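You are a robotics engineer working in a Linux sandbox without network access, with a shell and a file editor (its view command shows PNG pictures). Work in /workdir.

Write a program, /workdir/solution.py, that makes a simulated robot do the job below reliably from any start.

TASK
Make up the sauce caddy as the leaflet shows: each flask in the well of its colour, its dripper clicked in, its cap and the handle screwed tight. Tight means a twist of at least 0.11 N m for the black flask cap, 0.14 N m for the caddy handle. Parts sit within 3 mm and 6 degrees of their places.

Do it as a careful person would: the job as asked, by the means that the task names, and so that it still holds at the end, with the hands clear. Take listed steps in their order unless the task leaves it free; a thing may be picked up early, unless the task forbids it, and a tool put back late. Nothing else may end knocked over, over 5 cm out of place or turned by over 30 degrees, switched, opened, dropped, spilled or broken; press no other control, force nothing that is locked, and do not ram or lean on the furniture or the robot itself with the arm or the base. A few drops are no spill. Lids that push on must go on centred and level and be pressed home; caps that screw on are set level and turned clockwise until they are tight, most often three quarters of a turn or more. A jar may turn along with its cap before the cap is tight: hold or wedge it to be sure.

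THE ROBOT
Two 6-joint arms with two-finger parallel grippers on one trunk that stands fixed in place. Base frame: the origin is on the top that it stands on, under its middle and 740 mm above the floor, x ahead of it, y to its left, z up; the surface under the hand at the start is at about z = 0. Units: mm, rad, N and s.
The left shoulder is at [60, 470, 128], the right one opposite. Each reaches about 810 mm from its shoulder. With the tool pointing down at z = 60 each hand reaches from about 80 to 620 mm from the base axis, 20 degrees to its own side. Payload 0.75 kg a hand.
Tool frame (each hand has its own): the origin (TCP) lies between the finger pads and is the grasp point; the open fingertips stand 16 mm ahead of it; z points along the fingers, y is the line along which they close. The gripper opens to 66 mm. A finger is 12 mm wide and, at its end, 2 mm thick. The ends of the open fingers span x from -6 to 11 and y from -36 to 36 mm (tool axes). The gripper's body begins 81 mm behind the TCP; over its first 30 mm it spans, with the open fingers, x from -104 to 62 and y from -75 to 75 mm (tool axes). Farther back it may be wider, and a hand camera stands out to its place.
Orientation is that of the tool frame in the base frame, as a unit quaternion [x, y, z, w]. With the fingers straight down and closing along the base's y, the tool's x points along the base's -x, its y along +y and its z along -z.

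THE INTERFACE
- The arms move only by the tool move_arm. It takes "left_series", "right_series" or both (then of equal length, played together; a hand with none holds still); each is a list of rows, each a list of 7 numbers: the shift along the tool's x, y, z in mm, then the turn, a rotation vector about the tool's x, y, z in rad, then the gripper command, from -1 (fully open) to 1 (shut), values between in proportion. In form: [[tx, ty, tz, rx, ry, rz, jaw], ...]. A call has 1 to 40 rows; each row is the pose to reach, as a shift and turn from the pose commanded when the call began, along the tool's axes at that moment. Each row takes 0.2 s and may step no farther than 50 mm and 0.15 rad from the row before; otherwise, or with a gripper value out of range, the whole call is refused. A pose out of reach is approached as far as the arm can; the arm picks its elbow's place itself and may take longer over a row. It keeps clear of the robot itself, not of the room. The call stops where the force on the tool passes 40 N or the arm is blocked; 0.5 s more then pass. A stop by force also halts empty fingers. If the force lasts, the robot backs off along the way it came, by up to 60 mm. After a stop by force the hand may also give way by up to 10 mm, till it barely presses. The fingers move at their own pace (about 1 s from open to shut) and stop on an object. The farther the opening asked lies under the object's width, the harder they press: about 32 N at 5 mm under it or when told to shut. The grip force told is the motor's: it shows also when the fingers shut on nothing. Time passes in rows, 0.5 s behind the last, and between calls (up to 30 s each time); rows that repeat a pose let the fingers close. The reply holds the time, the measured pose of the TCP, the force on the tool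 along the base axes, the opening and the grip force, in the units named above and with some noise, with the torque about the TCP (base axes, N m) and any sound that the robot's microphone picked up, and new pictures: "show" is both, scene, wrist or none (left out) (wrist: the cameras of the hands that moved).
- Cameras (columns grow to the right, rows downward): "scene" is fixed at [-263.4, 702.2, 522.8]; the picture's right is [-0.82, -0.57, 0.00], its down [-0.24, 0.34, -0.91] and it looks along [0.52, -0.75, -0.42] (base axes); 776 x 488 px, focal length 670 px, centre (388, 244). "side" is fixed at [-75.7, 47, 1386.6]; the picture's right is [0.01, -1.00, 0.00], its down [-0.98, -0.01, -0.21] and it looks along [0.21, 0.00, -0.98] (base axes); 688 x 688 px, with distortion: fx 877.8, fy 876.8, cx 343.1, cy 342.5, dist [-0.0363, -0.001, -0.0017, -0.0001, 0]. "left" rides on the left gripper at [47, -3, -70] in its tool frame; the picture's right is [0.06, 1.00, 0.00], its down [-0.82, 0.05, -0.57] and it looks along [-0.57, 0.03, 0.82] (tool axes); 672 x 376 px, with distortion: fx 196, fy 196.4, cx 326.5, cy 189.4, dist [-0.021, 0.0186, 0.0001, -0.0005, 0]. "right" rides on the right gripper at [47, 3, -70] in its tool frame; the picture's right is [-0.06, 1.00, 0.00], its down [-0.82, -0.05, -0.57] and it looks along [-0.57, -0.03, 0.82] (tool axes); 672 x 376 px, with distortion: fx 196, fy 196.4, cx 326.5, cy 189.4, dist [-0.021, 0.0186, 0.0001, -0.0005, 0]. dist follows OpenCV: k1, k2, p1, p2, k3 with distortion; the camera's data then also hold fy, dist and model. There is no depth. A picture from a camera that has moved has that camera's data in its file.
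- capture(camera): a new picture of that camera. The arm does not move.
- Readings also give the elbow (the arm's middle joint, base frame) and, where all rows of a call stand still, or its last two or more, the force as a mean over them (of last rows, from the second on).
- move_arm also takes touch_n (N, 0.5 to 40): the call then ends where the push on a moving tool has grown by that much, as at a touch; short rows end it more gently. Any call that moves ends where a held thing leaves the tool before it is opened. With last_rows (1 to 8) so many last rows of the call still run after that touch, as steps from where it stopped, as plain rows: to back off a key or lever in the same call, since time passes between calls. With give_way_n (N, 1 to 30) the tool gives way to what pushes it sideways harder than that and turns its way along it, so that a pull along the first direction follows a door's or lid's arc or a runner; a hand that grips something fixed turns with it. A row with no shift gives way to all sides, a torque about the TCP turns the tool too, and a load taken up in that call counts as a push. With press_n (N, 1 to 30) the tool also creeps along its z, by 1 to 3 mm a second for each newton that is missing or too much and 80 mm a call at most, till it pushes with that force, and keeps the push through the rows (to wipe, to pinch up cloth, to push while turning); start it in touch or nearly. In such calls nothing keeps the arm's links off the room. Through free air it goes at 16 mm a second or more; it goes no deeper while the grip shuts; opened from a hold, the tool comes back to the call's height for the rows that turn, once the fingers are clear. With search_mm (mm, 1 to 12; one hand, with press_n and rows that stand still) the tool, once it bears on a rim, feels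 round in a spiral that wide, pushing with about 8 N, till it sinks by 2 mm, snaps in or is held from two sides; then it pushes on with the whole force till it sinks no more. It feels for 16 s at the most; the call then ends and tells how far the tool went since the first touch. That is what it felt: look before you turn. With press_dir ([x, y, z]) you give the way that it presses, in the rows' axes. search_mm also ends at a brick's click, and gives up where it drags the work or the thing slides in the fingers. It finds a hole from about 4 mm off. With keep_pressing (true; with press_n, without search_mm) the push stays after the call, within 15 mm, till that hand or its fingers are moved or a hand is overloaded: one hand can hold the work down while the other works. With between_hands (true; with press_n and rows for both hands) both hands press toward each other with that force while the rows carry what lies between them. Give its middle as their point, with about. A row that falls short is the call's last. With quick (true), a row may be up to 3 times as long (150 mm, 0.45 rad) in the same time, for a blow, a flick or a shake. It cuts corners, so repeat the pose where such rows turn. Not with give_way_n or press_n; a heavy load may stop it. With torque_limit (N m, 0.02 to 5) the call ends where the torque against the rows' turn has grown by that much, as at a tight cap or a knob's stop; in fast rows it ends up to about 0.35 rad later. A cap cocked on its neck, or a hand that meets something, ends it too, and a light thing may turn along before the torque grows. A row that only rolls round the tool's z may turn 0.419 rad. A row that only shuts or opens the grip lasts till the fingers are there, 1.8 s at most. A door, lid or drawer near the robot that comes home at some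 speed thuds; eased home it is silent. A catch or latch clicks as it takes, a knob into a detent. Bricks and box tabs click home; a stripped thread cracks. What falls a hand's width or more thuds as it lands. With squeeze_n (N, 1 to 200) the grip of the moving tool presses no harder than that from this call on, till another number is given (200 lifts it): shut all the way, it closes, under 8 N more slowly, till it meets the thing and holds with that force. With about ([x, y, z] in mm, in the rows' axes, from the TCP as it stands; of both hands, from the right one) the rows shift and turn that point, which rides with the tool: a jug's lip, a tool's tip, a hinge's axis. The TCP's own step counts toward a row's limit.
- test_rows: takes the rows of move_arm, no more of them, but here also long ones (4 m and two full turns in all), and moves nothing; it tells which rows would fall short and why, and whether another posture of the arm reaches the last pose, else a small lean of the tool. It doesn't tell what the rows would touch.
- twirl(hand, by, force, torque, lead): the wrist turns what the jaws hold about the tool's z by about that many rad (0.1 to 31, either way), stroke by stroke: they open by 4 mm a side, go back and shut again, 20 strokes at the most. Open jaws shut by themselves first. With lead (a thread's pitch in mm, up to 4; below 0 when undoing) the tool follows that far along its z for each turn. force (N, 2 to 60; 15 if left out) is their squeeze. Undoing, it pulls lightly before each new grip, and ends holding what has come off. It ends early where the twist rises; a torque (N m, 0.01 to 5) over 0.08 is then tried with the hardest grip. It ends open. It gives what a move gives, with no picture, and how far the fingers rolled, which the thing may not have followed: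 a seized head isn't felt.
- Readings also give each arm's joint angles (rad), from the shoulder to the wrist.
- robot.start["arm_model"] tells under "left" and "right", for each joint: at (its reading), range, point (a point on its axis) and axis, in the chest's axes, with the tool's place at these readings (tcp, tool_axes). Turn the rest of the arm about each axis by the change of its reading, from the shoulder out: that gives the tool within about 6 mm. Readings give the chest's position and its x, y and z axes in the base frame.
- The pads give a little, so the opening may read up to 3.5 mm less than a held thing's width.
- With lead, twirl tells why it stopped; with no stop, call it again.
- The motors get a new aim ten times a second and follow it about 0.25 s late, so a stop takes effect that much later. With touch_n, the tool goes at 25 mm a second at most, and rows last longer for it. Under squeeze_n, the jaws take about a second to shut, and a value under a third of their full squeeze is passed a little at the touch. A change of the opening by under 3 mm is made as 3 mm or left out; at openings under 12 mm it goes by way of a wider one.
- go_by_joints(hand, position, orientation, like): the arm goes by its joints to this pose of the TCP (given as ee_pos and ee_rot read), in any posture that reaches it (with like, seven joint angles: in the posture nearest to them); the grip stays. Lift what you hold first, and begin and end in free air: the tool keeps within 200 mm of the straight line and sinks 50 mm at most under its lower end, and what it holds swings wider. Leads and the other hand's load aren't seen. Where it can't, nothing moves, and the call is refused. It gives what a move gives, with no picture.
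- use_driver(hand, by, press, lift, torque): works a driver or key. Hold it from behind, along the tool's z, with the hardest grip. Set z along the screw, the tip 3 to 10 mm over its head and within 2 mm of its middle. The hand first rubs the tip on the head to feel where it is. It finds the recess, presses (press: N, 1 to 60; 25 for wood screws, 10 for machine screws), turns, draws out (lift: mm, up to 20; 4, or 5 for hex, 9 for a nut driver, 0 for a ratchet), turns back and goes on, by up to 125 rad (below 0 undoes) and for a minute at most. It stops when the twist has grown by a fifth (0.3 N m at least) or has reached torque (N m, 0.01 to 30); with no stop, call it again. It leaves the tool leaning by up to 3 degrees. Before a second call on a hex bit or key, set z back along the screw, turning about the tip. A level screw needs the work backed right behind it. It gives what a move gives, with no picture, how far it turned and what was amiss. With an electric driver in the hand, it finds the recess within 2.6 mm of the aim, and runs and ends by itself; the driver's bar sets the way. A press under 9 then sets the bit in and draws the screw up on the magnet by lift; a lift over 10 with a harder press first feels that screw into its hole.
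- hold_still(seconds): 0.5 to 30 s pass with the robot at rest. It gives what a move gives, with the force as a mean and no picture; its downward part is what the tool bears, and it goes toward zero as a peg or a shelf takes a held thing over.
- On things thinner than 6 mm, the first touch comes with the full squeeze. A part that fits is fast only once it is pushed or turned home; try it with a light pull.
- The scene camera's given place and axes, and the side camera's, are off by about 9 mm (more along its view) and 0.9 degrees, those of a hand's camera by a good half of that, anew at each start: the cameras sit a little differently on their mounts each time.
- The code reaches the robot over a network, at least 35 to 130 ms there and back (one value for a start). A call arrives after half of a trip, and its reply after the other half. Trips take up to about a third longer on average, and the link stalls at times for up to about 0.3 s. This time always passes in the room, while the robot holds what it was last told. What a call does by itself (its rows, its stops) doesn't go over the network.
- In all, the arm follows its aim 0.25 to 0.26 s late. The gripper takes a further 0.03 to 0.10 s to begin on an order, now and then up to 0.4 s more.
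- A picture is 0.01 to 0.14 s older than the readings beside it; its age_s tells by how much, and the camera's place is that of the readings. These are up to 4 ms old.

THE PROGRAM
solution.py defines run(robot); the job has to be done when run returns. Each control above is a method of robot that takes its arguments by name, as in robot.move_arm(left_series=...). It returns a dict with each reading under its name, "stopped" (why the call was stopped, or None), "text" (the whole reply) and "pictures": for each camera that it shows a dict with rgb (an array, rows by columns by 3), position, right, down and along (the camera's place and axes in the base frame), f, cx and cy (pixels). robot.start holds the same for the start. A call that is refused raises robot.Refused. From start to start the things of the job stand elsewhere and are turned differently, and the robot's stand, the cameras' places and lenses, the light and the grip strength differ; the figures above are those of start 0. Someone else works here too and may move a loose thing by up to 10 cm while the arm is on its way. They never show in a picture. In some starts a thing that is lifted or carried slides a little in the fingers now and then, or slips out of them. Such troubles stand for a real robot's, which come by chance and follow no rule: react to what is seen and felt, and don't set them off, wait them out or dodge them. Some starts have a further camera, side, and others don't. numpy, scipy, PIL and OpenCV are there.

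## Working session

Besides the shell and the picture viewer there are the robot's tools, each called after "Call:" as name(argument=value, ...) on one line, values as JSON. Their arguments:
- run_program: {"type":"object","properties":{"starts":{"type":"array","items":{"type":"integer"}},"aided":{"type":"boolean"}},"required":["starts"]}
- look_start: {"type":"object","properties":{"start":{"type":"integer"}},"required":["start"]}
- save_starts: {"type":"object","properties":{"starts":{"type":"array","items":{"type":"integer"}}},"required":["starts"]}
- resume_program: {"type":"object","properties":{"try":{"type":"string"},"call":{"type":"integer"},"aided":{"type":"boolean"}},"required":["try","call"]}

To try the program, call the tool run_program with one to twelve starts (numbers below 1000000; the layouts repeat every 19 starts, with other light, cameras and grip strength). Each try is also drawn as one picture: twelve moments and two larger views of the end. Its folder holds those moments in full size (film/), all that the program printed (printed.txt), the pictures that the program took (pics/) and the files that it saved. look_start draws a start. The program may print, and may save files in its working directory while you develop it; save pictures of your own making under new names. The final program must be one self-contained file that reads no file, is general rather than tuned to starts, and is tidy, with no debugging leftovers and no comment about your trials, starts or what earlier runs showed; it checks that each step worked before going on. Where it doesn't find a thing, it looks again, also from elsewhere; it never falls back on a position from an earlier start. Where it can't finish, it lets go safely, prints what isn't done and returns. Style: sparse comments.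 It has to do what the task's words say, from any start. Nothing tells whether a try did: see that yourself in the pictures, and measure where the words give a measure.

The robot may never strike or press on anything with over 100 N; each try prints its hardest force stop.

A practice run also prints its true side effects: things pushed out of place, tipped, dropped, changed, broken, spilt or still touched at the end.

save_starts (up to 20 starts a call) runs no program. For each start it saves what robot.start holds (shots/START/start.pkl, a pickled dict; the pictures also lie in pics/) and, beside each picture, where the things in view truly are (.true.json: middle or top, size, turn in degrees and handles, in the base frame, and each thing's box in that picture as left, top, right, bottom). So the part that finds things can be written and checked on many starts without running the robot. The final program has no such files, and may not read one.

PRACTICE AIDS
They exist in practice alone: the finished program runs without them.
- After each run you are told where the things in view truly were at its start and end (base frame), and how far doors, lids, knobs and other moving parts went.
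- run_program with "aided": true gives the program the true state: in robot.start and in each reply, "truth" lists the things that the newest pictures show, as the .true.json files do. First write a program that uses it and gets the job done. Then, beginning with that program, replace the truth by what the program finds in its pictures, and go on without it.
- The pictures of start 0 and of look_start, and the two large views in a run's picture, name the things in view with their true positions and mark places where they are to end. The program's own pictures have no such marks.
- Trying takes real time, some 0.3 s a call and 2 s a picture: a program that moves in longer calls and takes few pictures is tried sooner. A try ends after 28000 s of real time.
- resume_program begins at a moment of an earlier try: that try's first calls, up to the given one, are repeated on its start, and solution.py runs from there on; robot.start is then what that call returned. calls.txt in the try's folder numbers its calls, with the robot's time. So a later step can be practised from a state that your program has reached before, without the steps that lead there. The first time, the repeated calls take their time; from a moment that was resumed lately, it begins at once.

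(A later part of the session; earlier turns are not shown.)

```bash
cd /workdir && cat src/p2_vision.py src/p3_arm.py
```

```text
# ---------------------------------------------------------------- seeing

def sample(image, pixels):
    flat = pixels.reshape(-1, 2).astype(np.float32)
    padded = np.vstack([flat, np.zeros((1024 - len(flat) % 1024, 2), np.float32)]).reshape(-1, 1024, 2)
    values = cv2.remap(image, padded, None, cv2.INTER_LINEAR, borderMode=cv2.BORDER_REPLICATE)
    return values.reshape(-1, *image.shape[2:])[:len(flat)].reshape(pixels.shape[:-1] + image.shape[2:])


class Shot:
    """A hand camera's picture, scaled so that the table top is about (1, 1, 1)."""

    def __init__(self, arm, picture):
        self.arm, self.rgb, self.opening = arm, picture['rgb'], arm.opening
        self.focal = np.array([picture['f'], picture.get('fy', picture['f'])])
        self.centre = np.array([picture['cx'], picture['cy']])
        self.lens = picture.get('dist', np.zeros(5))
        self.q = inverse(inv(arm.stand) @ camera_pose(picture) @ inv(arm.mount))
        self.blurs = {}
        self.cover()

    def image(self, blur=0):
        if blur not in self.blurs:
            image = (self.rgb / self.arm.table_colour).astype(np.float32)
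            self.blurs[blur] = cv2.GaussianBlur(image, (0, 0), blur) if blur else image
        return self.blurs[blur]

    def pixels(self, points):
        depth = np.maximum(points[..., 2], 1e-3)
        x, y = np.clip(points[..., 0] / depth, -4, 4), np.clip(points[..., 1] / depth, -4, 4)
        k1, k2, p1, p2, k3 = self.lens
        r = x * x + y * y
        gain = 1 + r * (k1 + r * (k2 + r * k3))
        return np.stack([x * gain + 2 * p1 * x * y + p2 * (r + 2 * x * x),
                         y * gain + p1 * (r + 2 * y * y) + 2 * p2 * x * y], -1) * self.focal + self.centre

    def cover(self):
        """Masks the picture's border and the fingers."""
        mask = np.zeros(self.rgb.shape[:2], np.uint8)
        for side in (-1, 1):
            y = side * self.opening / 2
            corners = [(-15.14, y + side * 3.5, -30), (-0.56, y, 16), (9.38, y, 16), (9.38, y + side * 1.4, 16),
                       (17.4, y + side * 16.6, -22)]
            u = self.pixels(apply(inv(self.arm.eye()), corners))
            below = u[0] + 3 * (u[0] - u[1])
            outline = np.vstack([below, u, u[-1] + (side * 700, -25), below + (side * 900, 0)])
            cv2.fillPoly(mask, [np.round(outline).astype(np.int32)], 1)
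        mask[[0, -1]] = mask[:, [0, -1]] = 1
        self.free = cv2.distanceTransform(1 - mask, cv2.DIST_L2, 3)

    def shows(self, points, margin=3):
        return (points[..., 2] > 15) & (sample(self.free, self.pixels(points)) > margin)


def camera_pose(picture):
    axes = np.array([picture['right'], picture['down'], picture['along']], float).T
    return pose(picture['position'], Rotation.from_matrix(axes).as_matrix())


def hidden(points, blockers, depth=0.):
    """Which points, in camera axes, lie behind one of the (pose, model) blockers."""
    rays, lengths = unit(points), norm(points, axis=1)
    result = np.zeros(len(points), bool)
    for place, model in blockers:
        middle = apply(place, model.middle)
        near = (norm(np.cross(rays, middle), axis=1) < model.size) & (lengths > rays @ middle - model.size) & ~result
        if near.any():
            far = np.minimum(lengths[near], rays[near] @ middle + model.size)
            along = np.maximum(far[:, None] - np.r_[1.5, 3, 5, np.arange(8, 2 * model.size, 4)], 0)
            inside = distance(model.solids, apply(inv(place), rays[near, None] * along[..., None])) < -depth
            result[near] = inside.any(1)
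    return result


class Edges:
    """The edge points of a model that a shot should show when the model is at this place."""

    def __init__(self, shot, model, place, blockers):
        rows = model.edges(inv(place)[:3, 3])
        u = shot.pixels(apply(place, rows[:, :3]))
        along = shot.pixels(apply(place, rows[:, :3] + FINE * rows[:, 3:6])) - u
        walked = np.cumsum(np.minimum(norm(along, axis=1), model.spacing)) // model.spacing
        keep = np.diff(walked, prepend=0) > 0
        seen = apply(place, rows[keep, :3])
        shown = shot.shows(seen) if model.solids else (u[keep] > 3).all(1)
        shown[shown] = ~hidden(seen[shown], blockers)
        self.in_view = shown.mean() if len(shown) else 0.
        shown[shown] = ~hidden(seen[shown], [(place, model)], 0.7)
        keep[keep] = shown
        rows, self.u, self.along = rows[keep], u[keep], unit(along[keep])
        self.points, self.weights, self.thin = rows[:, :3], rows[:, 9:12], rows[:, 12] > 0
        self.rows = rows
        motion = np.stack([shot.pixels(apply(place, self.points + .01 * d)) - self.u for d in (X, Y, Z)], 1) / .01
        normal = self.along[:, ::-1] * (-1, 1)
        self.normal = normal * np.sign(np.einsum('ni,nij,nj->n', rows[:, 6:9], motion, normal))[:, None]
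        slope = np.einsum('nij,nj->ni', motion, self.normal)
        self.jacobian = np.hstack([slope, np.cross(self.points, slope)])
        self.scatter = rows[:, 13] * np.hypot(1, 0.5 * norm(slope, axis=1))

    def contrast(self, shot, places, scale):
        """How well the picture fits each of many nearby places, at a coarse scale."""
        pick = np.flatnonzero(~self.thin)
        pick = pick[::1 + len(pick) // 70]
        u, image, reach = shot.pixels(apply(places, self.points[pick])), shot.image(scale / 2), scale * self.normal[pick]
        step = ((sample(image, u + reach) - sample(image, u - reach)) * self.weights[pick]).sum(-1)
        return np.tanh(step / 0.3).mean(-1)

    def search(self, shot, reach):
        """Offset in pixels to the best edge along each normal, and whether there is one."""
        s = np.arange(-reach - 2.5, reach + 2.6, .5)
        line = self.u[:, None] + self.normal[:, None] * s[:, None]
        profile = sum(sample(shot.image(), line + self.along[:, None] * a) for a in (-1, 0, 1)) / 3
        f = (profile * self.weights[:, None]).sum(-1)
        response = np.where(self.thin[:, None], f[:, 4:-4] - (f[:, :-8] + f[:, 8:]) / 2,
                            (f[:, 6:-2] + f[:, 5:-3] - f[:, 3:-5] - f[:, 2:-6]) / 2)
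        a, b, c, s = response[:, :-2], response[:, 1:-1], response[:, 2:], s[5:-5]
        strength = np.where((b >= a) & (b >= c) & (b > 0.03), np.sqrt(abs(b)), 0) * np.exp(-.5 * (s / reach) ** 2)
        best = np.arange(len(f)), strength.argmax(1)
        a, b, c = a[best], b[best], c[best]
        return s[best[1]] + np.clip(.25 * (a - c) / np.minimum(a - 2 * b + c, -1e-6), -.5, .5), strength[best] > 0


class Match:
    """Fits a model to a shot, from a place in camera axes with the given covariance."""

    def __init__(self, shot, model, place, covariance, blockers):
        self.step, self.share, self.count, self.surprise = np.zeros(6), 0., 0, 0.
        edges = Edges(shot, model, place, blockers)
        self.in_view = edges.in_view
        if len(edges.u) < 10:
            return
        covariance = covariance + np.diag([.15] * 3 + [.001] * 3) ** 2
        spread = np.sqrt(((edges.jacobian @ covariance) * edges.jacobian).sum(1).mean())
        if spread > 1.2 and not edges.thin.all():
            self.step = self.roam(shot, edges, place, covariance, spread)
        for reach in (5, 3, 2, 2) if spread > 0.7 else (3, 2):
            edges = Edges(shot, model, place @ nudge(self.step), blockers)
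            self.in_view, self.count = edges.in_view, len(edges.u)
            if self.count < 10:
                return
            offset, found = edges.search(shot, reach)
            self.solve(edges, offset, found, covariance, reach)
        self.edges, self.offset = edges, offset
        self.surprise = self.step @ np.linalg.solve(covariance, self.step)

    @staticmethod
    def roam(shot, edges, place, covariance, spread):
        random, root = np.random.default_rng(0), np.linalg.cholesky(covariance)
        best, width = np.zeros((1, 6)), 1.5
        while True:
            count = int(np.clip(300 * spread * width, 400, 3000))
            draws = np.vstack([best, best[random.integers(len(best), size=count)] + width * random.normal(size=(count, 6))])
            steps = draws @ root.T
            scale = float(np.clip(round(spread * width / 4), 2, 6))
            score = edges.contrast(shot, place @ pose(steps[:, :3], rot(steps[:, 3:])), scale)
            best = draws[np.argsort(0.003 * (draws ** 2).sum(1) - score)[:12]]
            width *= 0.35
            if spread * width < 0.8:
                return root @ best[0]

    def solve(self, edges, offset, found, covariance, reach):
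        # A common inward or outward bias of each kind of edge is estimated along and dropped.
        _, kind = np.unique(edges.weights @ (1, 3, 7) + edges.thin, return_inverse=True)
        J = np.hstack([edges.jacobian, np.eye(kind.max() + 1)[kind]])
        prior = np.diag(np.r_[np.ones(6), np.bincount(kind) / np.bincount(kind, edges.scatter)]) ** 2
        prior[:6, :6] = inv(covariance)
        target, residual = offset + edges.jacobian @ self.step, offset
        noise = edges.scatter ** 2 * max(1, len(J) / 40)
        for limit in np.geomspace(2. * reach, .4 * reach, 6):
            weight = found * np.clip(1 - (residual / np.maximum(limit, 3.3 * edges.scatter)) ** 2, 0, 1) ** 2 / noise
            normal = J.T @ (J * weight[:, None]) + prior
            solution = np.linalg.solve(normal, J.T @ (weight * target))
            residual = target - J @ solution
        self.step, self.share = solution[:6], (found & (abs(residual) < np.minimum(2.3 * edges.scatter, 1.3))).mean()
        total = inv(inv(normal)[:6, :6])
        self.information, self.pull = total - prior[:6, :6], total @ self.step
        self.residual, self.found = residual, found


class Belief:
    """The joint covariance of all arms and things."""

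    def __init__(self):
        self.P, self.members = np.zeros((0, 0)), []

    def enrol(self, member, sigma):
        member.slot = slice(len(self.P), len(self.P) + len(sigma))
        self.P = np.pad(self.P, (0, len(sigma)))
        self.P[member.slot, member.slot] = np.diag(sigma) ** 2
        self.members.append(member)

    def save(self):
        return self.P.copy(), [dict(vars(member)) for member in self.members]

    def load(self, saved):
        self.P = saved[0].copy()
        for member, values in zip(self.members, saved[1]):
            vars(member).update(values)

    def fade(self, slot, keep, covariance):
        self.P[slot] *= keep
        self.P[:, slot] *= keep
        self.P[slot, slot] += covariance

    def fuse(self, H, information, pull):
        floor = np.diag([.08] * 3 + [.0008] * 3) ** 2
        gain = self.P @ H.T @ inv(np.eye(6) + information @ (H @ self.P @ H.T + floor))
        change = gain @ pull
        self.P -= gain @ information @ H @ self.P
        self.P = (self.P + self.P.T) / 2
        for member in self.members:
            member.correct(change[member.slot])


def level(shift, turn, tip=0.0005, rise=0.05):
    return np.array([shift, shift, rise, tip, tip, turn])


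class Thing:
    """A part, placed on the table (no parent), in a hand or on another part."""

    def __init__(self, belief, name, model):
        self.belief, self.name, self.model = belief, name, model
        self.parent, self.local, self.share = None, None, 0.
        belief.enrol(self, np.zeros(6))

    def put(self, local, sigma, parent=None):
        self.parent, self.local = parent, local
        self.belief.fade(self.slot, 0, 0)
        self.loosen(sigma)

    def held(self):
        return isinstance(self.parent, Arm)

    def covariance(self, sigma):
        """A held thing turns about the grasp point, any other about its own origin."""
        axes = inv(twists(self.local if self.held() else pose(R=self.local[:3, :3])))
        return axes @ np.diag(sigma) ** 2 @ axes.T

    def loosen(self, sigma):
        """Allows for a move of about sigma, in the parent's axes."""
        self.belief.fade(self.slot, 1, self.covariance(sigma))

    def hand_to(self, parent):
        """Lets the thing ride on another parent, keeping all that is known of its place."""
        place, P = self.place(), self.belief.P
        rows = inv(twists(place)) @ (self.jacobian() - (parent.jacobian() if parent else 0))
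        P[self.slot] = rows @ P
        P[:, self.slot] = P @ rows.T
        self.parent, self.local = parent, inv(parent.place()) @ place if parent else place

    def correct(self, change):
        if self.local is not None:
            self.local = self.local @ nudge(change)

    def place(self):
        return self.parent.place() @ self.local if self.parent else self.local

    def jacobian(self):
        J = self.parent.jacobian() if self.parent else np.zeros((6, len(self.belief.P)))
        J[:, self.slot] = twists(self.place())
        return J

    def root(self):
        return self.parent.root() if isinstance(self.parent, Thing) else self

    def rides_on(self, other):
        return self is other or self.parent is other or isinstance(self.parent, Thing) and self.parent.rides_on(other)


# ---------------------------------------------------------------- the arms

OFFSET, DRIFT, SAG, STAND, STRETCH, MOUNT = (slice(*s) for s in ((0, 6), (6, 12), (12, 18), (18, 24), (24, 26), (26, 32)))
DRIFT_SIGMA = np.array([.001, .001, .001, .002, .002, .002])
ARM_SIGMA = np.r_[.012, .012, .012, .04, .015, .04, DRIFT_SIGMA, 0, .0012, .0012, .003, .003, 0,
                  [1.5] * 3, [.006] * 3, 1.5, 1.5, [5.5] * 3, [.007] * 3]
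DROOP = 0.0027
FRICTION = np.array([.0045, .010, .007, .002, .003, .005])
GIVE = np.array([.0037, .0037, .0037, .018, .018, .018])
OPEN = 66.


class Arm:
    """Joint values are always as the robot reads them; poses are true ones."""

    def __init__(self, robot, belief, name):
        self.robot, self.belief, self.name = robot, belief, name
        self.side = 1 if name == 'left' else -1
        self.stand = pose((60, 470 * self.side, 128))
        self.error = np.zeros(len(ARM_SIGMA))
        belief.enrol(self, ARM_SIGMA)
        self.mount = inv(self.read_pose(robot.start)) @ camera_pose(robot.start['pictures'][name])
        self.table_colour = np.array([150., 140., 110.])
        self.jaw, self.load, self.slack, self.aimed = -1., 0., np.zeros(6), None
        self.read(robot.start)
        self.q_seen = self.q

    def read_pose(self, reply):
        return pose(reply[self.name + '_ee_pos'], Rotation.from_quat(reply[self.name + '_ee_rot']).as_matrix())

    def read(self, reply):
        self.reply, self.opening = reply, reply[self.name + '_width']
        self.q = inverse(inv(self.stand) @ self.read_pose(reply))
        return reply

    def force(self):
        return np.array(self.reply[self.name + '_force'])

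    def twist(self):
        return self.reply[self.name + '_torque'][2]

    def correct(self, change):
        self.error = self.error + change

    def bend(self, q):
        return self.error[OFFSET] + self.error[DRIFT] + self.error[SAG] * gravity(q, self.load)

    def base(self):
        return self.stand @ nudge(self.error[STAND])

    def place(self, q=None):
        q = self.q if q is None else q
        return self.base() @ forward(q + self.bend(q), self.error[STRETCH])[0]

    def solve(self, T):
        q = inverse(inv(self.base()) @ T, self.error[STRETCH], LEAST_FOLD)
        return q - self.bend(q)

    def reaches(self, T):
        q = self.solve(T)
        near = norm((self.place(q) - T)[..., :3, 3], axis=-1) < 1
        return near & (q > LOW).all(-1) & (q < HIGH).all(-1)

    def eye(self):
        return self.mount @ nudge(self.error[MOUNT])

    def jacobian(self, camera=False):
        base = self.base()
        T, axes, points = forward(self.q + self.bend(self.q), self.error[STRETCH])
        axes, points = axes @ base[:3, :3].T, apply(base, points)
        joints = np.vstack([np.cross(points, axes).T, axes.T])
        links = np.vstack([unit(points[2:4] - points[1:3]).T, np.zeros((3, 2))])
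        J = np.zeros((6, len(self.belief.P)))
        J[:, self.slot] = np.hstack([joints, joints, joints * gravity(self.q, self.load), twists(base), links,
                                     twists(base @ T @ self.eye()) * camera])
        return J

    def stand_as_in(self, shot):
        """The part of the arm's error that changes with posture fades with the way gone."""
        keep = np.exp(-norm(shot.q - self.q_seen) / 0.6)
        self.q = self.q_seen = shot.q
        self.error[DRIFT] *= keep
        slot = slice(self.slot.start + DRIFT.start, self.slot.start + DRIFT.stop)
        self.belief.fade(slot, keep, (1 - keep ** 2) * np.diag(DRIFT_SIGMA) ** 2)

    def shoot(self):
        return Shot(self, self.robot.capture(camera=self.name)['pictures'][self.name])

    def aim(self, q, slack):
        """The pose to command so that the soft joints come to rest at q."""
        q = q - DROOP * gravity(q, self.load) + FRICTION * slack
        q[..., 2] = np.maximum(q[..., 2], BEND + .03)
        return forward(q)[0]

    def send(self, steps, **options):
        rows = [[*map(float, T[:3, 3]), *map(float, rotvec(T[:3, :3])), float(self.jaw)] for T in steps]
        return self.read(self.robot.move_arm(**{self.name + '_series': rows}, **options))

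    def follow(self, path, touching=False, **options):
        """Runs through joint values, one row each; returns why it stopped early, if it did.

        In free air each move starts from the readings, after a touch from the last aim.
        """
        for first in range(0, len(path), 40):
            last = self.q if self.aimed is None else self.aimed
            start, aims = inv(self.aim(last, self.slack)), []
            for q in path[first:first + 40]:
                self.slack = np.clip(self.slack + (q - last) / 0.001, -1, 1)
                last = q
                aims.append(start @ self.aim(q, self.slack))
            stopped = self.send(aims, **options)['stopped']
            self.aimed = last if touching and not stopped else None
            if stopped:
                return stopped

    def pace(self, stations, speed, turning=.1):
        """Cuts a dense joint path into rows of at most speed mm, easing in and out, and coming to rest."""
        T = forward(stations)[0]
        turn = rotvec(T[:-1, :3, :3].swapaxes(1, 2) @ T[1:, :3, :3])
        cost = np.max([norm(np.diff(T[:, :3, 3], axis=0), axis=1) / speed, norm(turn, axis=1) / turning,
                       abs(np.diff(stations, axis=0)).max(1) / 0.14], 0)
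        gone = np.r_[0, np.cumsum(cost + 1e-9)]
        ramp = np.ones(int(np.ceil(gone[-1])))
        ramp = np.r_[.35, ramp, .35, .12, 0] if gone[-1] > 1 else np.r_[ramp, 0, 0]
        marks = np.cumsum(ramp) / ramp.sum() * gone[-1]
        return np.stack([np.interp(marks, gone, stations[:, j]) for j in range(6)], 1)

    def joint_line(self, *ends):
        return np.vstack([np.linspace(a, b, 2 + int(abs(b - a).max() / .03)) for a, b in zip(ends, ends[1:])])

    def tool_line(self, start, goal):
        share = np.linspace(0, 1, 3 + int(norm(goal[:3, 3] - start[:3, 3]) / 6))[:, None]
        turn = rotvec(start[:3, :3].T @ goal[:3, :3])
        return self.solve(pose(start[:3, 3] + share * (goal[:3, 3] - start[:3, 3]), start[:3, :3] @ rot(share * turn)))

    def upward(self, start, tip, height):
        """Joint values that lift a point of the tool straight up, leaning the tool where the arm is too short."""
        foot, shoulder = apply(start, tip), self.base()[:3, 3]
        tilts = rot(np.linspace(0, .8, 161)[:, None] * unit(np.cross(foot - shoulder, Z)))
        lifted = pose(foot + np.linspace(0, height, 3 + int(height / 6))[:, None, None] * Z, tilts) @ pose(-foot) @ start
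        span = norm(apply(lifted, (0, 0, -HAND)) - shoulder, axis=-1)
        longest = max(span[0, 0], (UPPER + FORE + self.error[STRETCH].sum()) * np.cos(LEAST_FOLD / 2))
        return self.solve(lifted[np.arange(len(span)), np.maximum(span, longest).argmin(1)])

    def slide(self, goal, speed=25, **options):
        return self.follow(self.pace(self.tool_line(self.place(), goal), speed), **options)

    def rise(self, height):
        self.follow(self.pace(self.upward(self.place(), 16 * Z, height), 18))

    def settle(self, goal, tip=(0, 0, 0), tolerance=1., tries=4, upright=1.):
        """Corrects until the given point of the tool is where the goal has it."""
        for _ in range(tries):
            now = self.place()
            miss = (apply(goal, tip) - apply(now, tip)) * (1, 1, upright)
            if norm(miss) < tolerance and norm(rotvec(goal[:3, :3] @ now[:3, :3].T)) < .015 * tolerance:
                return
            self.slide(goal)

    def push(self, q, tip, force):
        """Aims beyond q so that the springy joints push with this force at a point of the tool."""
        T, axes, points = forward(q)
        beyond = q + GIVE * (np.cross(axes, apply(T, tip) - points) @ force) / 1000
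        line = self.joint_line(self.q if self.aimed is None else self.aimed, beyond)
        return self.follow(self.pace(line, 5), touching=True)

    def grip(self, opening, **options):
        self.jaw = float(np.clip(1 - 2 * opening / OPEN, -1, 1))
        self.send([np.eye(4)], **options)
```

```bash
cd /workdir && cat src/p4_cell.py src/p5_find.py
```

```text
# ---------------------------------------------------------------- the work place

def hand_points(opening):
    """Points on the fingers and the gripper's body, each with the gap it should keep."""
    rows = []
    for d in (0, 5, 11, 18, 26, 35, 46, 58, 72, 86):
        for x in np.linspace(-0.6 - .32 * d, 9.4 + .21 * d, 2 + (d > 15)):
            for y in (opening / 2 + .08 * d, opening / 2 + 1.4 + min(.4 * d, 8 + .3 * d)):
                rows += [(x, side * y, 16 - d, 1.5 + d / 25) for side in (-1, 1)]
    for x in np.linspace(-104, 62, 9):
        for y in np.linspace(-75, 75, 8):
            rows += [(x, y, z, 5) for z in (-81, -110, -150) if z == -81 or x in (-104, 62) or abs(y) == 75]
    return np.array(rows + [(47, y, -70, 14) for y in (-12, 12)])


def skin(model):
    rows = [np.c_[perimeter(*size)[0][::14, :2] + (x, y)] for x, y, _, _, *size in model.solids]
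    return np.array([(*p, z, 3) for ring, solid in zip(rows, model.solids) for p in ring
                     for z in np.linspace(solid[2], solid[3], 2 + int((solid[3] - solid[2]) / 20))])


FIXTURES = Model([(0, 0, 0, 110, 54, 54, 54), (-12, 0, 0, 900, 42, 36, 36),
                  (40, 470, 0, 60, 125, 105, 90), (40, -470, 0, 60, 125, 105, 90),
                  (60, 470, 0, 200, 70, 70, 70), (60, -470, 0, 200, 70, 70, 70)])
SURVEY = [(230, 40, -80, 0), (260, 170, -90, 0), (350, 200, 0, 0), (400, 330, -20, 15), (260, 340, -90, 0),
          (220, 200, 0, 0), (60, 230, 0, 0)]
SURVEY_HEIGHT = 290
SEEN = 0.5
LOOSE = [level(1.5, .03), level(6, .12)]
IN_HAND = [np.array([1.5, .3, 2, .01, .05, .02]), np.array([5, .5, 10, .03, .2, .06])]


class Cell:
    """Knows where things are, looks at them, and moves the arms clear of them."""

    def __init__(self, robot):
        self.robot, self.belief = robot, Belief()
        self.arms = [Arm(robot, self.belief, name) for name in ('left', 'right')]
        self.things, self.active = [], None
        self.leaflet = self.thing('leaflet', LEAFLET)
        self.caddy, self.holder = self.thing('caddy', CADDY), self.thing('holder', HOLDER)
        self.flasks = {colour: self.thing(colour + ' flask', FLASK) for colour in WELLS}
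        self.drippers = [self.thing('dripper', DRIPPER) for _ in WELLS]
        self.caps = [self.thing('cap', CAP) for _ in WELLS]
        self.handle = self.thing('handle', HANDLE)

    def thing(self, name, model):
        self.things.append(Thing(self.belief, name, model))
        return self.things[-1]

    def known(self, *but):
        return [thing for thing in self.things if thing.local is not None and thing not in but]

    def other(self, arm):
        return self.arms[arm is self.arms[0]]

    def load_of(self, arm):
        return next((thing for thing in self.known() if thing.parent is arm), None)

    def match(self, shot, thing):
        arm = shot.arm
        arm.stand_as_in(shot)
        view, place = inv(arm.place() @ arm.eye()), thing.place()
        H = inv(twists(place)) @ (thing.jacobian() - arm.jacobian(camera=True))
        blockers = [(view @ other.place(), other.model) for other in self.known(thing)]
        return Match(shot, thing.model, view @ place, H @ self.belief.P @ H.T, blockers), H

    def measure(self, shot, things):
        """Updates things from a shot; returns the share of their edges that it shows in place."""
        found = expected = 0
        for thing in things:
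            match, H = self.match(shot, thing)
            thing.share = match.share * (match.surprise < 24)
            thing.match = match
            if thing.share >= SEEN:
                self.belief.fuse(H, match.information, match.pull)
            found, expected = found + thing.share * match.count, expected + match.count
        return found / max(expected, 1)

    def track(self, shot, thing, slacks=()):
        """Measures a thing with all that it is part of; a move by a slack is believed if that fits clearly better."""
        root = thing.root()
        group = sorted((other for other in self.known() if other.rides_on(root)),
                       key=lambda other: (other is not root, other.rides_on(thing)))
        shot.arm.stand_as_in(shot)
        before = self.belief.save()
        best, after = self.measure(shot, group), self.belief.save()
        allowed = None
        for slack in slacks:
            if best < 0.7:
                self.belief.load(before)
                root.loosen(slack)
                share = self.measure(shot, group)
                if share > max(best + 0.13, SEEN):
                    best, after = share, self.belief.save()
                    allowed = slack
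        self.belief.load(after)
        self.note(group, best, allowed)
        return best

    def note(self, thing, best, allowed):
        pass

    def say(self, *words):
        pass

    def look(self, arm, *things):
        """Takes a picture and measures the things in it; returns those that it does not show."""
        shot = arm.shoot()
        if not any(thing.rides_on(self.caddy) for thing in things):
            self.track(shot, self.caddy)
        return [thing for thing in things
                if self.track(shot, thing, IN_HAND if thing.held() else LOOSE) < SEEN or thing.share < .8 * SEEN]

    def fit_fingers(self, arm, shots):
        """Finds the camera's place on the hand from the fingers in the mean of the shots."""
        fingers = Thing(self.belief, 'fingers', finger_model(shots[0].opening))
        fingers.put(np.eye(4), np.zeros(6), arm)
        mean = copy.copy(shots[-1])
        mean.rgb, mean.blurs = np.mean([shot.rgb for shot in shots], 0), {}
        match, H = self.match(mean, fingers)
        if match.share < 0.5:
            raise Trouble('the fingers of the %s hand are not where they should be' % arm.name)
        self.belief.fuse(H, match.information, match.pull)
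        for shot in shots:
            shot.cover()

    def room(self, arm, q, opening, ignore=(), carried=None, alone=False):
        """The least gap, beyond the gaps to be kept, of the hand, the forearm and what is carried."""
        marks = hand_points(opening)
        if carried is not None:
            model, hold = carried
            marks = np.vstack([marks, np.c_[apply(hold, skin(model)[:, :3]), skin(model)[:, 3]]])
        T, _, joints = forward(q + arm.bend(q), arm.error[STRETCH])
        share = np.linspace(0, 1, 8)[:, None]
        forearm = joints[:, 2:3] * (1 - share) + joints[:, 3:4] * share
        points = apply(arm.base(), np.concatenate([apply(T, marks[:, :3]), forearm], 1))
        keep = np.r_[marks[:, 3], [45] * 8]
        gap = np.minimum(points[..., 2] + 1, 200) - keep
        obstacles = [(thing.place(), thing.model) for thing in self.known(*ignore) if not thing.rides_on(arm)]
        if not alone:
            obstacles.append((self.other(arm).place(), OTHER_HAND))
        for place, model in obstacles + [(np.eye(4), FIXTURES)]:
            near = norm(points - apply(place, model.middle), axis=-1) < model.size + 60
            if near.any():
                apart = distance(model.solids, apply(inv(place), points[near])) - np.broadcast_to(keep, near.shape)[near]
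                gap[near] = np.minimum(gap[near], apart)
        return gap.min(1)

    def route(self, arm, goal):
        """A dense joint path to the joint values of the goal that keeps well clear."""
        held = self.load_of(arm)
        carried = held and (held.model, held.local)
        tip = held.local[:3, 3] if held else 16 * Z
        ends = [arm.q, goal]
        room = self.room(arm, np.array(ends), arm.opening, carried=carried)
        random = np.random.default_rng(1)
        best = (-np.inf, None)
        for attempt, height in enumerate([0, 70, 120, 170, 200, 240, 290] + [180, 260] * 12):
            legs = []
            for q in ends:
                T = arm.place(q)
                legs.append(arm.upward(T, tip, max(0, height - apply(T, tip)[2])))
            via = [legs[0][-1], legs[1][-1]]
            if attempt > 6:
                via.insert(1, (via[0] + via[1]) / 2 + random.normal(size=6) * (.2, .25, .2, .1, .2, .8))
            path = np.vstack([legs[0], arm.joint_line(*via), legs[1][::-1]])
            if abs(np.diff(path, axis=0)).max() > .3 or (path < LOW - .08).any() or (path > HIGH + .05).any():
                continue
            tool = arm.place(path)
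            if held and held.model is FLASK and lean(tool @ held.local).max() > .6:
                continue
            away = norm(tool[:, None, :3, 3] - tool[[0, -1], :3, 3], axis=-1)
            wanted = np.minimum(np.minimum(room - 1.5, 2) + .25 * np.maximum(away - 10, 0), 18).min(1)
            spare = (self.room(arm, path, arm.opening, carried=carried) - wanted).min()
            if spare >= 0:
                return path
            best = max(best, (spare, path), key=lambda option: option[0])
        if best[0] < -12:
            raise Trouble('no free way for the %s arm' % arm.name)
        return best[1]

    def travel(self, arm, goal, speed=36, alone=True):
        if alone and self.active not in (arm, None):
            self.park(self.active)
        self.active = arm
        stopped = arm.follow(arm.pace(self.route(arm, arm.solve(goal)), speed))
        if stopped:
            raise Trouble('the %s arm was stopped: %s' % (arm.name, stopped))

    def park(self, arm):
        held = self.load_of(arm)
        tilt = np.pi - lean(held.local) if held and held.model is not HANDLE else 0
        self.travel(arm, pose((270 + 200 * np.sin(tilt), 440 * arm.side, 310), downward(0, tilt)), 42, alone=False)
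        self.active = None

    def sweep(self, arm, views=SURVEY):
        shots = []
        for x, y, yaw, tilt in views:
            self.travel(arm, pose((x, y * arm.side, SURVEY_HEIGHT), downward(*np.radians([yaw * arm.side, tilt]))), 42)
            shots.append(arm.shoot())
        return shots


# ---------------------------------------------------------------- finding things

# Ranges of brightness, log(red / green) and log(green / blue), all relative to the table top.
HUES = {'dark': ((0, .5), (-.2, .16), (-.5, .1)), 'wood': ((0, .9), (.17, .6), (-.15, .4)),
        'red': ((0, 3), (.5, 9), (-1, .4)), 'yellow': ((.25, 3), (-.05, .4), (.42, 9)),
        'green': ((0, 3), (-9, -.18), (-.1, 9)), 'brown': ((0, .8), (.13, .55), (-.15, .45)),
        'beech': ((.4, 1.4), (.06, .24), (.1, .5)), 'white': ((.9, 3), (-.2, .04), (-.4, -.06))}
CELL = 3.
TABLE = np.stack(np.meshgrid(np.arange(-130, 740, CELL), np.arange(-570, 570, CELL), 0, indexing='ij'), -1)[:, :, 0]


def hue_map(shot, hue):
    image = shot.image(.7)
    logs = np.log(image + .03)
    features = image.mean(-1), logs[..., 0] - logs[..., 1], logs[..., 1] - logs[..., 2]
    return np.all([(f > low) & (f < high) for f, (low, high) in zip(features, HUES[hue])], 0).astype(np.float32)


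def evidence(shots, hue, points):
    """The share of the shots, near ones counting most, that show this hue at each point."""
    total, weight = 0, 0.15
    for shot in shots:
        seen = apply(inv(shot.arm.place(shot.q) @ shot.arm.eye()), points)
        trust = shot.shows(seen) * (350 / np.maximum(norm(seen, axis=-1), 250)) ** 3
        total, weight = total + trust * sample(hue_map(shot, hue), shot.pixels(seen)), weight + trust
    return (total / weight).astype(np.float32)


def patch(x, y, hx, hy, radius=0):
    return x, y, -1e3, 1e3, hx, hy, radius


class Sign:
    """How a thing shows from above at a height: (hue, patches, gap to a band round them without that hue)."""

    def __init__(self, height, parts, yaws=(0,), guesses=(0,), rest=np.eye(4), sigma=level(4, .05)):
        self.height, self.parts, self.rest, self.sigma = height, parts, rest, sigma
        self.yaws, self.guesses = np.radians(yaws), np.radians(guesses)

    def places(self, shots, allowed, count=5):
        """The likeliest places, each as a list of guesses at its turn."""
        span = np.arange(-100, 101) * CELL
        offsets = np.stack(np.meshgrid(span, span, 0, indexing='ij'), -1)[:, :, 0]
        scores = np.zeros((len(self.yaws), *TABLE.shape[:2]), np.float32)
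        for hue, patches, gap in self.parts:
            seen = evidence(shots, hue, TABLE + self.height * Z)
            for score, yaw in zip(scores, self.yaws):
                away = distance(patches, offsets @ spin(2, yaw))
                inside, band = away <= 0, (away > gap) & (away < 1.5 * gap + 6)
                score += cv2.filter2D(seen, -1, inside / inside.sum() - band / band.sum()) / len(self.parts)
        best = scores.max(0) * allowed
        for _ in range(count):
            at = np.unravel_index(best.argmax(), best.shape)
            if best[at] > 0.12:
                yaw = self.yaws[scores[:, at[0], at[1]].argmax()]
                yield [pose(TABLE[at], spin(2, yaw + guess)) @ self.rest for guess in self.guesses]
                best[norm(TABLE - TABLE[at], axis=-1) < 25] = 0


SIGNS = {
    'leaflet': Sign(0, [('white', [patch(0, 6, 210, 6)], 3)], range(-135, -44, 2),
                    rest=pose(R=spin(0, -.47)), sigma=level(1, .01)),
    'caddy': Sign(35, [('wood', [patch(0, 0, 75, 75, 75)], 30)], guesses=range(0, 90, 15), sigma=level(12, .1)),
    'holder': Sign(26, [('beech', [patch(0, 0, 104, 18)], 10), ('white', [patch(*s[:2, 3], 7, 7, 7) for s in SOCKETS], 8)],
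                   range(0, 360, 4)),
    'cap': Sign(16, [('dark', [patch(0, 0, 9, 9, 9)], 16)], sigma=level(4, 0)),
    'handle': Sign(11, [('wood', [patch(73, 0, 10, 10, 10)], 10), ('yellow', [patch(-14, 0, 70, 3)], 6)],
                   range(0, 360, 3), rest=LYING, sigma=level(3, .03, .004, .3)),
    **{hue + ' flask': Sign(78, [(hue, [patch(0, 0, 15, 15, 15)], 20)], guesses=(0, 30, 60), sigma=level(4, .2))
       for hue in WELLS},
}


class Finder(Cell):
    """Finds things by their colours, and makes sure of them by their edges."""

    def fit(self, thing, shots, most):
        """Measures a thing in the shots that show it best; returns the share of its edges found in them."""
        def shown(shot):
            view = inv(shot.arm.place(shot.q) @ shot.arm.eye())
            blockers = [(view @ other.place(), other.model) for other in self.known(thing)]
            return len(Edges(shot, thing.model, view @ thing.place(), blockers).u)

        counts = np.array([shown(shot) for shot in shots])
        best = [k for k in np.argsort(-counts)[:most] if counts[k] > max(12, counts.max() / 4)]
        shares = [self.measure(shots[k], [thing]) for k in best]
        return counts[best] @ shares / (counts[best].sum() + 10)

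    def detect(self, thing, shots):
        """Looks all over the table for a thing, apart from where others are known to stand."""
        sign, allowed = SIGNS[thing.name], np.ones(TABLE.shape[:2], bool)
        others = [other for other in self.known() if not other.rides_on(thing)]
        for place, model in [(other.place(), other.model) for other in others] + [(np.eye(4), FIXTURES)]:
            allowed &= distance(model.solids, apply(inv(place), TABLE + 10 * Z)) > 0
        before = self.belief.save()
        best, after = SEEN, None
        for guesses in sign.places(shots, allowed):
            for place in guesses:
                thing.put(place, sign.sigma)
                share = self.fit(thing, shots, 5) if thing.model.outlines else 1
                self.say_find(thing, place, share)
                if share > best:
                    best, after = share, self.belief.save()
                self.belief.load(before)
            if best > 0.62:
                break
        if after:
            self.belief.load(after)
            if thing is self.caddy:
                self.read_labels(shots)
        for arm in self.arms:
            arm.read(arm.reply)
        return after is not None

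    def say_find(self, thing, place, share):
        pass

    def read_labels(self, shots):
        """Turns the caddy by the quarter turns that put its coloured labels right."""
        quarters = pose(R=spin(2, np.arange(4) * np.pi / 2))
        votes = sum(evidence(shots, hue, apply(self.caddy.place() @ quarters, [(x + d, np.sign(y) * 67, CADDY_TOP)
                                                                              for d in (-8, 0, 8)])).mean(1)
                    for hue, (x, y) in WELLS.items() if hue != 'brown')
        self.caddy.put(self.caddy.place() @ quarters[votes.argmax()], level(1.5, .01))

    def survey(self):
        self.park(self.arms[1])
        shots = []
        for arm in self.arms:
            views = self.sweep(arm)
            arm.table_colour = np.median(np.vstack([shot.rgb[shot.free > 5][::50] for shot in views]), 0)
            self.fit_fingers(arm, views)
            shots += views
        self.study(shots)

    def study(self, shots):
        """The caddy comes first, since the sight of it straightens out both arms."""
        if not self.detect(self.caddy, shots):
            self.find_again(self.caddy)
        self.fit(self.caddy, shots, len(shots))
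        self.detect(self.leaflet, shots)
        missing = [thing for thing in [self.holder, *self.flasks.values(), *self.caps, self.handle]
                   if not self.detect(thing, shots)]
        for thing in missing:
            self.find_again(thing)
        for dripper, socket in zip(self.drippers, SOCKETS):
            dripper.put(socket, level(.3, .001), self.holder)

    def find_again(self, thing):
        raise Trouble('the %s cannot be found' % thing.name)
```

```bash
cd /workdir && cat src/p6_hands.py
```

```text
# ---------------------------------------------------------------- handling

def above(T, height):
    return pose(Z * height) @ T


def tip_grip(height, tilt, back=0.):
    """The tool in a standing part's frame, with the fingertips at this height on its axis."""
    return pose((0, 0, height), downward(0, np.radians(tilt))) @ pose((back - 4, 0, -16))


def rod_grip(along, tilt, turn):
    """The tool across the rod of a handle whose x axis points down."""
    return pose((3.5, 0, along), spin(1, np.radians(tilt) + np.pi / 2) @ spin(2, turn)) @ pose((-4, 0, -16))


def turns(count):
    return pose(R=spin(2, np.arange(count) * 2 * np.pi / count))


class Way:
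    """How a kind of part is handled. Pairs are for taking and for leaving it; heights are over its seat."""

    def __init__(self, grips, count, width, spread, lifts, mouth, foot=0, mass=0.):
        self.grips, self.turns, self.width, self.spread, self.lifts = grips, turns(count), width, spread, lifts
        self.mouth, self.foot, self.mass = mouth, foot * Z, mass


class Thread:
    """How a kind of part is screwed: grips with their costs, its height when tight and the twist it needs."""

    def __init__(self, grips, pitch, seat, twist):
        self.grips, self.pitch, self.seat, self.twist = grips, pitch, seat, twist


TILTS = (0, 10, 20, 30, 40, 50)
WAYS = {
    FLASK: Way([(tip_grip(66, tilt, 2), (tilt - 10) / 4) for tilt in TILTS[1:]],
               4, 41.5, (66, 53), (72, 50), mouth=32, mass=.15),
    DRIPPER: Way([(tip_grip(5.7 + tilt / 13, tilt), tilt / 3) for tilt in TILTS],
                 24, 10.5, (32, 28), (36, 22), mouth=8, foot=-8),
    CAP: Way([(tip_grip(10, tilt, -tilt / 20), tilt / 4) for tilt in TILTS],
             24, 27.5, (56, 44), (45, 35), mouth=8),
    HANDLE: Way([(rod_grip(along, tilt, turn), abs(tilt) / 4 + abs(along - 85) / 20) for along in (85, 50, 120)
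                 for tilt in (0, -20, 20, -35, 35) for turn in (0, np.pi)],
                24, 8.5, (32, 46), (50, 12), mouth=6.5),
}
THREADS = {
    CAP: Thread([(tip_grip(6 + tilt / 12, tilt, 3 - tilt / 7), tilt / 5) for tilt in TILTS[:4]], 3.5, CAP_SEAT, .11),
    HANDLE: Thread([(pose((0, 0, 158.5), downward(0, np.radians(tilt))) @ pose((-1, 0, 0)), tilt / 4)
                    for tilt in TILTS[:4]], 1.5, HANDLE_SEAT, .14),
}
NOTCHES = 48


class Hands(Finder):
    """Takes things up and brings them where they belong."""

    def station(self, arm, tools, lift, opening, ignore, alone=True):
        """The cost of working at each of these tool poses, infinite where the arm cannot."""
        cost = np.full(len(tools), np.inf)
        able = arm.reaches(above(tools, -4)) & arm.reaches(above(tools, lift))
        if able.any():
            q = arm.solve(np.concatenate([above(tools[able], height) for height in (0, lift / 2, lift)]))
            room = self.room(arm, q, opening, ignore, alone=alone).reshape(3, -1).min(0)
            q = q[able.sum():-able.sum()]
            posture = .4 * abs(q[:, 5]) + abs(q[:, 3]) + 60 * np.maximum(0, 1 - q[:, 2]) ** 2 + 8 * np.maximum(0, .6 - q[:, 4])
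            cost[able] = np.where(room > 0, posture + .5 * np.maximum(0, 10 - room), np.inf)
        return cost

    def ends(self, arm, thing, place, grip, end):
        """The best turn, and its cost, for taking (end 0) or leaving (end 1) a thing at a place."""
        way = WAYS[thing.model]
        cost = self.station(arm, place @ way.turns @ grip, way.lifts[end], way.spread[end], [thing])
        return way.turns[cost.argmin()], cost.min()

    def plan(self, thing, start, goal, arms=None, end=1):
        """The cheapest (cost, arm, grip) that takes the thing from one place to another."""
        best = (np.inf, None, None)
        for grip, cost in WAYS[thing.model].grips:
            for arm in arms or self.arms:
                if cost < best[0]:
                    turn, taking = self.ends(arm, thing, start, grip, 0)
                    total = cost + taking + (self.ends(arm, thing, goal, grip, end)[1] if taking < np.inf else 0)
                    if total < best[0]:
                        best = (total, arm, turn @ grip)
        return best

    def need(self, arm, thing, *others):
        """Looks at a thing that must be in its place, and searches for it if it is not."""
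        if thing in self.look(arm, thing, *others) and self.look(arm, thing):
            self.find_again(thing)
            raise Trouble('the %s was not where it had been' % thing.name)

    def check_hold(self, arm, thing):
        if arm.opening < 4:
            arm.load = 0.
            thing.hand_to(None)
            self.find_again(thing)
            raise Trouble('the %s slipped out of the hand' % thing.name)

    def take(self, arm, thing, grip):
        way, planned = WAYS[thing.model], thing.place()
        arm.grip(way.spread[0])
        self.travel(arm, above(planned @ grip, way.lifts[0]))
        thing.root().loosen(level(.5, .005))
        self.need(arm, thing)
        if norm((thing.place() @ grip - planned @ grip)[:3, 3]) > 6:
            raise Trouble('the %s has been moved' % thing.name)
        arm.slide(above(thing.place() @ grip, 12), 18)
        self.look(arm, thing)
        arm.slide(thing.place() @ grip, 6)
        arm.settle(thing.place() @ grip, (4, 0, 16), 1.3)
        arm.grip(0, squeeze_n=200)
        if abs(arm.opening - way.width) > 4:
            arm.grip(way.spread[0])
            arm.rise(way.lifts[0])
            thing.root().loosen(level(3, .05))
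            raise Trouble('the fingers did not close on the %s' % thing.name)
        self.attach(arm, thing)
        self.look(arm, thing)
        arm.load = way.mass
        arm.slide(above(arm.place(), way.lifts[0]), 12)
        self.check_hold(arm, thing)
        self.look(arm, thing)

    def attach(self, arm, thing):
        """The closing fingers push the thing about a little and centre it between them."""
        thing.root().loosen(level(1.5, .01))
        thing.hand_to(arm)
        thing.loosen([.2, .5, .2, .005, .006, .012])
        origin, axis = thing.local[:3, 3], thing.local[:3, 2]
        gripped = origin - axis * (origin @ axis)
        slope = np.r_[Y, np.cross(gripped, Y)] @ twists(thing.local)
        self.belief.fuse(np.eye(len(self.belief.P))[thing.slot], np.outer(slope, slope) / .09, -slope * gripped[1] / .09)

    def mate(self, arm, thing, base, seat):
        """Brings the held thing over its seat on the base and lowers it until it has gone in."""
        way = WAYS[thing.model]
        turn, cost = self.ends(arm, thing, base.place() @ seat, inv(thing.local), 1)
        if cost == np.inf:
            raise Trouble('the %s cannot be brought to its place in this grip' % thing.name)

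        def goal(height, aside=(0, 0)):
            return pose((*aside, height)) @ base.place() @ seat @ turn @ inv(thing.local)

        def height():
            return (thing.place() - base.place() @ seat)[2, 3]

        self.travel(arm, goal(way.lifts[1]))
        for attempt in range(12):
            self.check_hold(arm, thing)
            base.root().loosen(level(.3, .003))
            base.loosen(level(.3, .003))
            self.need(arm, base, thing)
            if attempt == 0:
                arm.slide(goal(way.mouth + 7), 10)
                self.look(arm, base, thing)
            aside = spin(2, 2.4 * attempt)[:2, 0] * .4 * max(0, attempt - 2) ** .7
            arm.settle(goal(way.mouth + 3.5, aside), apply(thing.local, way.foot), .7, 5, .4)
            before = (thing.place() - base.place() @ seat)[:3, 3]
            for depth in (5.5, 9):
                arm.slide(goal(way.mouth - depth, aside), 4, touching=True)
                self.say('mate', thing.name, attempt, before - way.mouth * Z, (thing.place() - base.place() @ seat)[:3, 3] - way.mouth * Z, arm.force())
                if height() < way.mouth - 3.6:
                    return goal
                if arm.force()[2] > 5.5:
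                    break
            arm.slide(above(arm.place(), way.mouth + 6 - height()), 6)
        raise Trouble('the %s does not go into its place' % thing.name)

    def release(self, arm, thing, base, seat):
        way = WAYS[thing.model]
        local = inv(base.place() @ seat) @ thing.place()
        arm.grip(way.spread[1])
        arm.load = 0.
        thing.put(seat @ pose(R=spin(2, heading(local))), level(.5, .02, .002, .5), base)
        arm.rise(way.lifts[0])

    def press(self, arm, tip, forces, sound=None):
        """Pushes straight down with growing force; whether the sound was heard."""
        q, start, side = arm.q, apply(arm.place(), tip), np.zeros(3)
        heard = False
        for force in forces:
            stopped = arm.push(q, tip, side - force * Z)
            side -= .3 * (apply(arm.place(), tip) - start) * (1, 1, 0)
            heard = sound is not None and sound in arm.reply['text']
            if heard or stopped:
                break
        self.say('press', force, apply(arm.place(), tip) - start, arm.force(), heard, stopped)
        arm.push(q, tip, np.zeros(3))
        return heard

    def free_places(self, thing, near):
        """Places on the table with room all round, the nearest first."""
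        grid = np.array([(x, y, 0) for x in range(140, 441, 30) for y in range(-330, 331, 30)], float)
        places = pose(grid[np.argsort(norm(grid[:, :2] - near[:2], axis=1))])
        if thing is self.handle:
            places = (places[:, None] @ turns(4) @ LYING).reshape(-1, 4, 4)
        points = apply(places, skin(thing.model)[::5, :3])
        obstacles = [(other.place(), other.model) for other in self.known(thing)] + [(np.eye(4), FIXTURES)]
        gap = np.min([distance(model.solids, apply(inv(place), points)).min(1) for place, model in obstacles], 0)
        return places[gap > 32]

    def set_down(self, arm, thing, places):
        """Leaves the held thing at the first of the places that the arm can bring it to."""
        way = WAYS[thing.model]
        for place in places:
            turn, cost = self.ends(arm, thing, place, inv(thing.local), 0)
            if cost < 15:
                break
        else:
            raise Trouble('no place to put the %s down' % thing.name)
        self.travel(arm, above(place @ turn @ inv(thing.local), 25))
        self.check_hold(arm, thing)
        self.look(arm, thing)
        goal = place @ turn @ inv(thing.local)
        arm.slide(above(goal, 7), 8)
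        arm.slide(above(goal, -3), 4, touching=True)
        arm.grip(way.spread[0])
        arm.load = 0.
        thing.put(place @ turn, level(2.5, .04))
        arm.rise(way.lifts[0])
        self.need(arm, thing)

    def relay(self, thing, goal, arms=None):
        """Moves a thing to a place on the table from where one of the arms can take it to its goal."""
        start = thing.place()
        for place in self.free_places(thing, np.array([260, start[1, 3] / 6]))[:120]:
            if self.plan(thing, place, goal, arms)[0] < 16:
                _, arm, grip = self.plan(thing, start, place, end=0)
                if arm:
                    self.take(arm, thing, grip)
                    return self.set_down(arm, thing, [place])
        raise Trouble('the %s is out of reach' % thing.name)

    def pass_handle(self, giver, meeting, grip):
        """The giver holds the handle out by its rod and the other hand takes it by the knob."""
        handle, taker, way = self.handle, self.other(giver), WAYS[HANDLE]
        turn, cost = self.ends(giver, handle, meeting, inv(handle.local), 1)
        if cost == np.inf:
            raise Trouble('the handle cannot be held out in this grip')
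        self.travel(giver, meeting @ turn @ inv(handle.local))
        self.check_hold(giver, handle)
        self.look(giver, handle)
        cost = self.station(taker, handle.place() @ way.turns @ grip, 1, 56, [handle], alone=False)
        if cost.min() == np.inf:
            raise Trouble('the knob cannot be reached')
        grip = way.turns[cost.argmin()] @ grip
        taker.grip(56)
        self.travel(taker, handle.place() @ above(grip, 55), alone=False)
        for height in (20, 0):
            self.look(taker, handle)
            taker.slide(handle.place() @ above(grip, height), 12)
        self.look(taker, handle)
        taker.settle(handle.place() @ grip, tolerance=.8)
        taker.grip(0, squeeze_n=200)
        if abs(taker.opening - 28) > 4:
            taker.grip(56)
            taker.slide(handle.place() @ above(grip, 55))
            raise Trouble('the fingers did not close on the knob')
        giver.grip(36)
        self.attach(taker, handle)
        handle.loosen([.7, .3, .7, .01, .02, .001])
        giver.slide(giver.place() @ pose((0, 0, -60)))
        self.look(giver, handle)
        self.look(taker, handle)
        self.park(giver)
        self.active = taker

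    def strokes(self, thing, origin):
        """The best arm, grip and clockwise run of turns for screwing a thing that stands at the origin."""
        best, circle = (np.inf, None, None, None), turns(NOTCHES)[::-1]
        for arm in self.arms:
            for grip, cost in THREADS[thing.model].grips:
                tools = pose(origin) @ circle @ grip
                costs = self.station(arm, tools, 25, 44, [thing])
                costs[abs(arm.solve(tools)[:, 5]) > 2.6] = np.inf
                for count in (4, 8, 12, 16, 24, 32):
                    runs = (np.arange(NOTCHES)[:, None] + np.arange(count + 2)) % NOTCHES
                    totals = cost + costs[runs].max(1) + 80 / count
                    if totals.min() < best[0]:
                        best = (totals.min(), arm, grip, circle[runs[totals.argmin()]])
        if best[1] is None:
            raise Trouble('neither hand has room to screw the %s' % thing.name)
        return best[1:]

    def screw(self, thing):
        """Turns a thing clockwise, stroke by stroke, until the twist is enough; the grip slips before a thread strips."""
        thread = THREADS[thing.model]
        arm, grip, run = self.strokes(thing, thing.place()[:3, 3])
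        self.say('strokes', thing.name, arm.name, 180 - np.degrees(lean(grip)), len(run))

        def tools(notches):
            return thing.place() @ pose(R=spin(2, -heading(thing.place()))) @ run[notches] @ grip

        at, squeeze, turned, idle, twist = len(run) // 2, 21, 0, [], 0.
        arm.grip(44)
        self.travel(arm, above(tools(at), 25))
        self.need(arm, thing)
        arm.slide(tools(at), 10)
        while turned < 5 * NOTCHES and twist < thread.twist + .05:
            arm.follow(arm.pace(np.vstack([arm.q, arm.solve(tools(np.arange(at, -1, -1)))]), 25, .14))
            self.look(arm, thing)
            arm.slide(tools(1))
            idle.append(arm.twist())
            arm.settle(tools(1), tolerance=1.2, tries=2)
            arm.grip(0, squeeze_n=squeeze)
            if abs(arm.opening - 27.5) > 4:
                break
            at, origin, high = 1, thing.place()[:3, 3], []
            while at < len(run) - 1 and len(high) < 3:
                notches = np.arange(at + 1, min(at + (2 if high else 5), len(run)))
                sunk = notches * thread.pitch / NOTCHES
                stopped = arm.follow(arm.solve(pose(origin - sunk[:, None] * Z) @ run[notches] @ grip), touching=True)
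                at, turned = notches[-1], turned + len(notches)
                self.say('   turn', at, turned, arm.twist(), arm.opening, arm.force(), (arm.place() - pose(origin - sunk[-1] * Z) @ run[at] @ grip)[:3, 3], stopped)
                if stopped or arm.opening < 23:
                    break
                if arm.twist() > np.median(idle) + .11:
                    high.append(arm.twist())
                else:
                    idle, high = idle + [arm.twist()], []
            if len(high) >= 2:
                twist, squeeze = np.mean(high) - np.median(idle), squeeze + 5
            arm.grip(44)
            thing.local = above(thing.local, -(at - 1) * thread.pitch / NOTCHES)
            thing.local[2, 3] = max(thing.local[2, 3], thread.seat)
            thing.root().loosen(level(.5, .005))
            thing.parent.loosen(level(.4, .01))
            thing.loosen(level(.2, 0, .005, .8))
            self.say(' stroke', turned, twist, np.median(idle), thing.local[:3, 3])
        arm.rise(25)
        self.need(arm, thing)
        self.say('screwed', thing.local[:3, 3], np.degrees(lean(thing.local)))
        if twist < thread.twist + .05 or thing.local[2, 3] > thread.seat + 2.8:
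            raise Trouble('the %s is not screwed tight' % thing.name)
```

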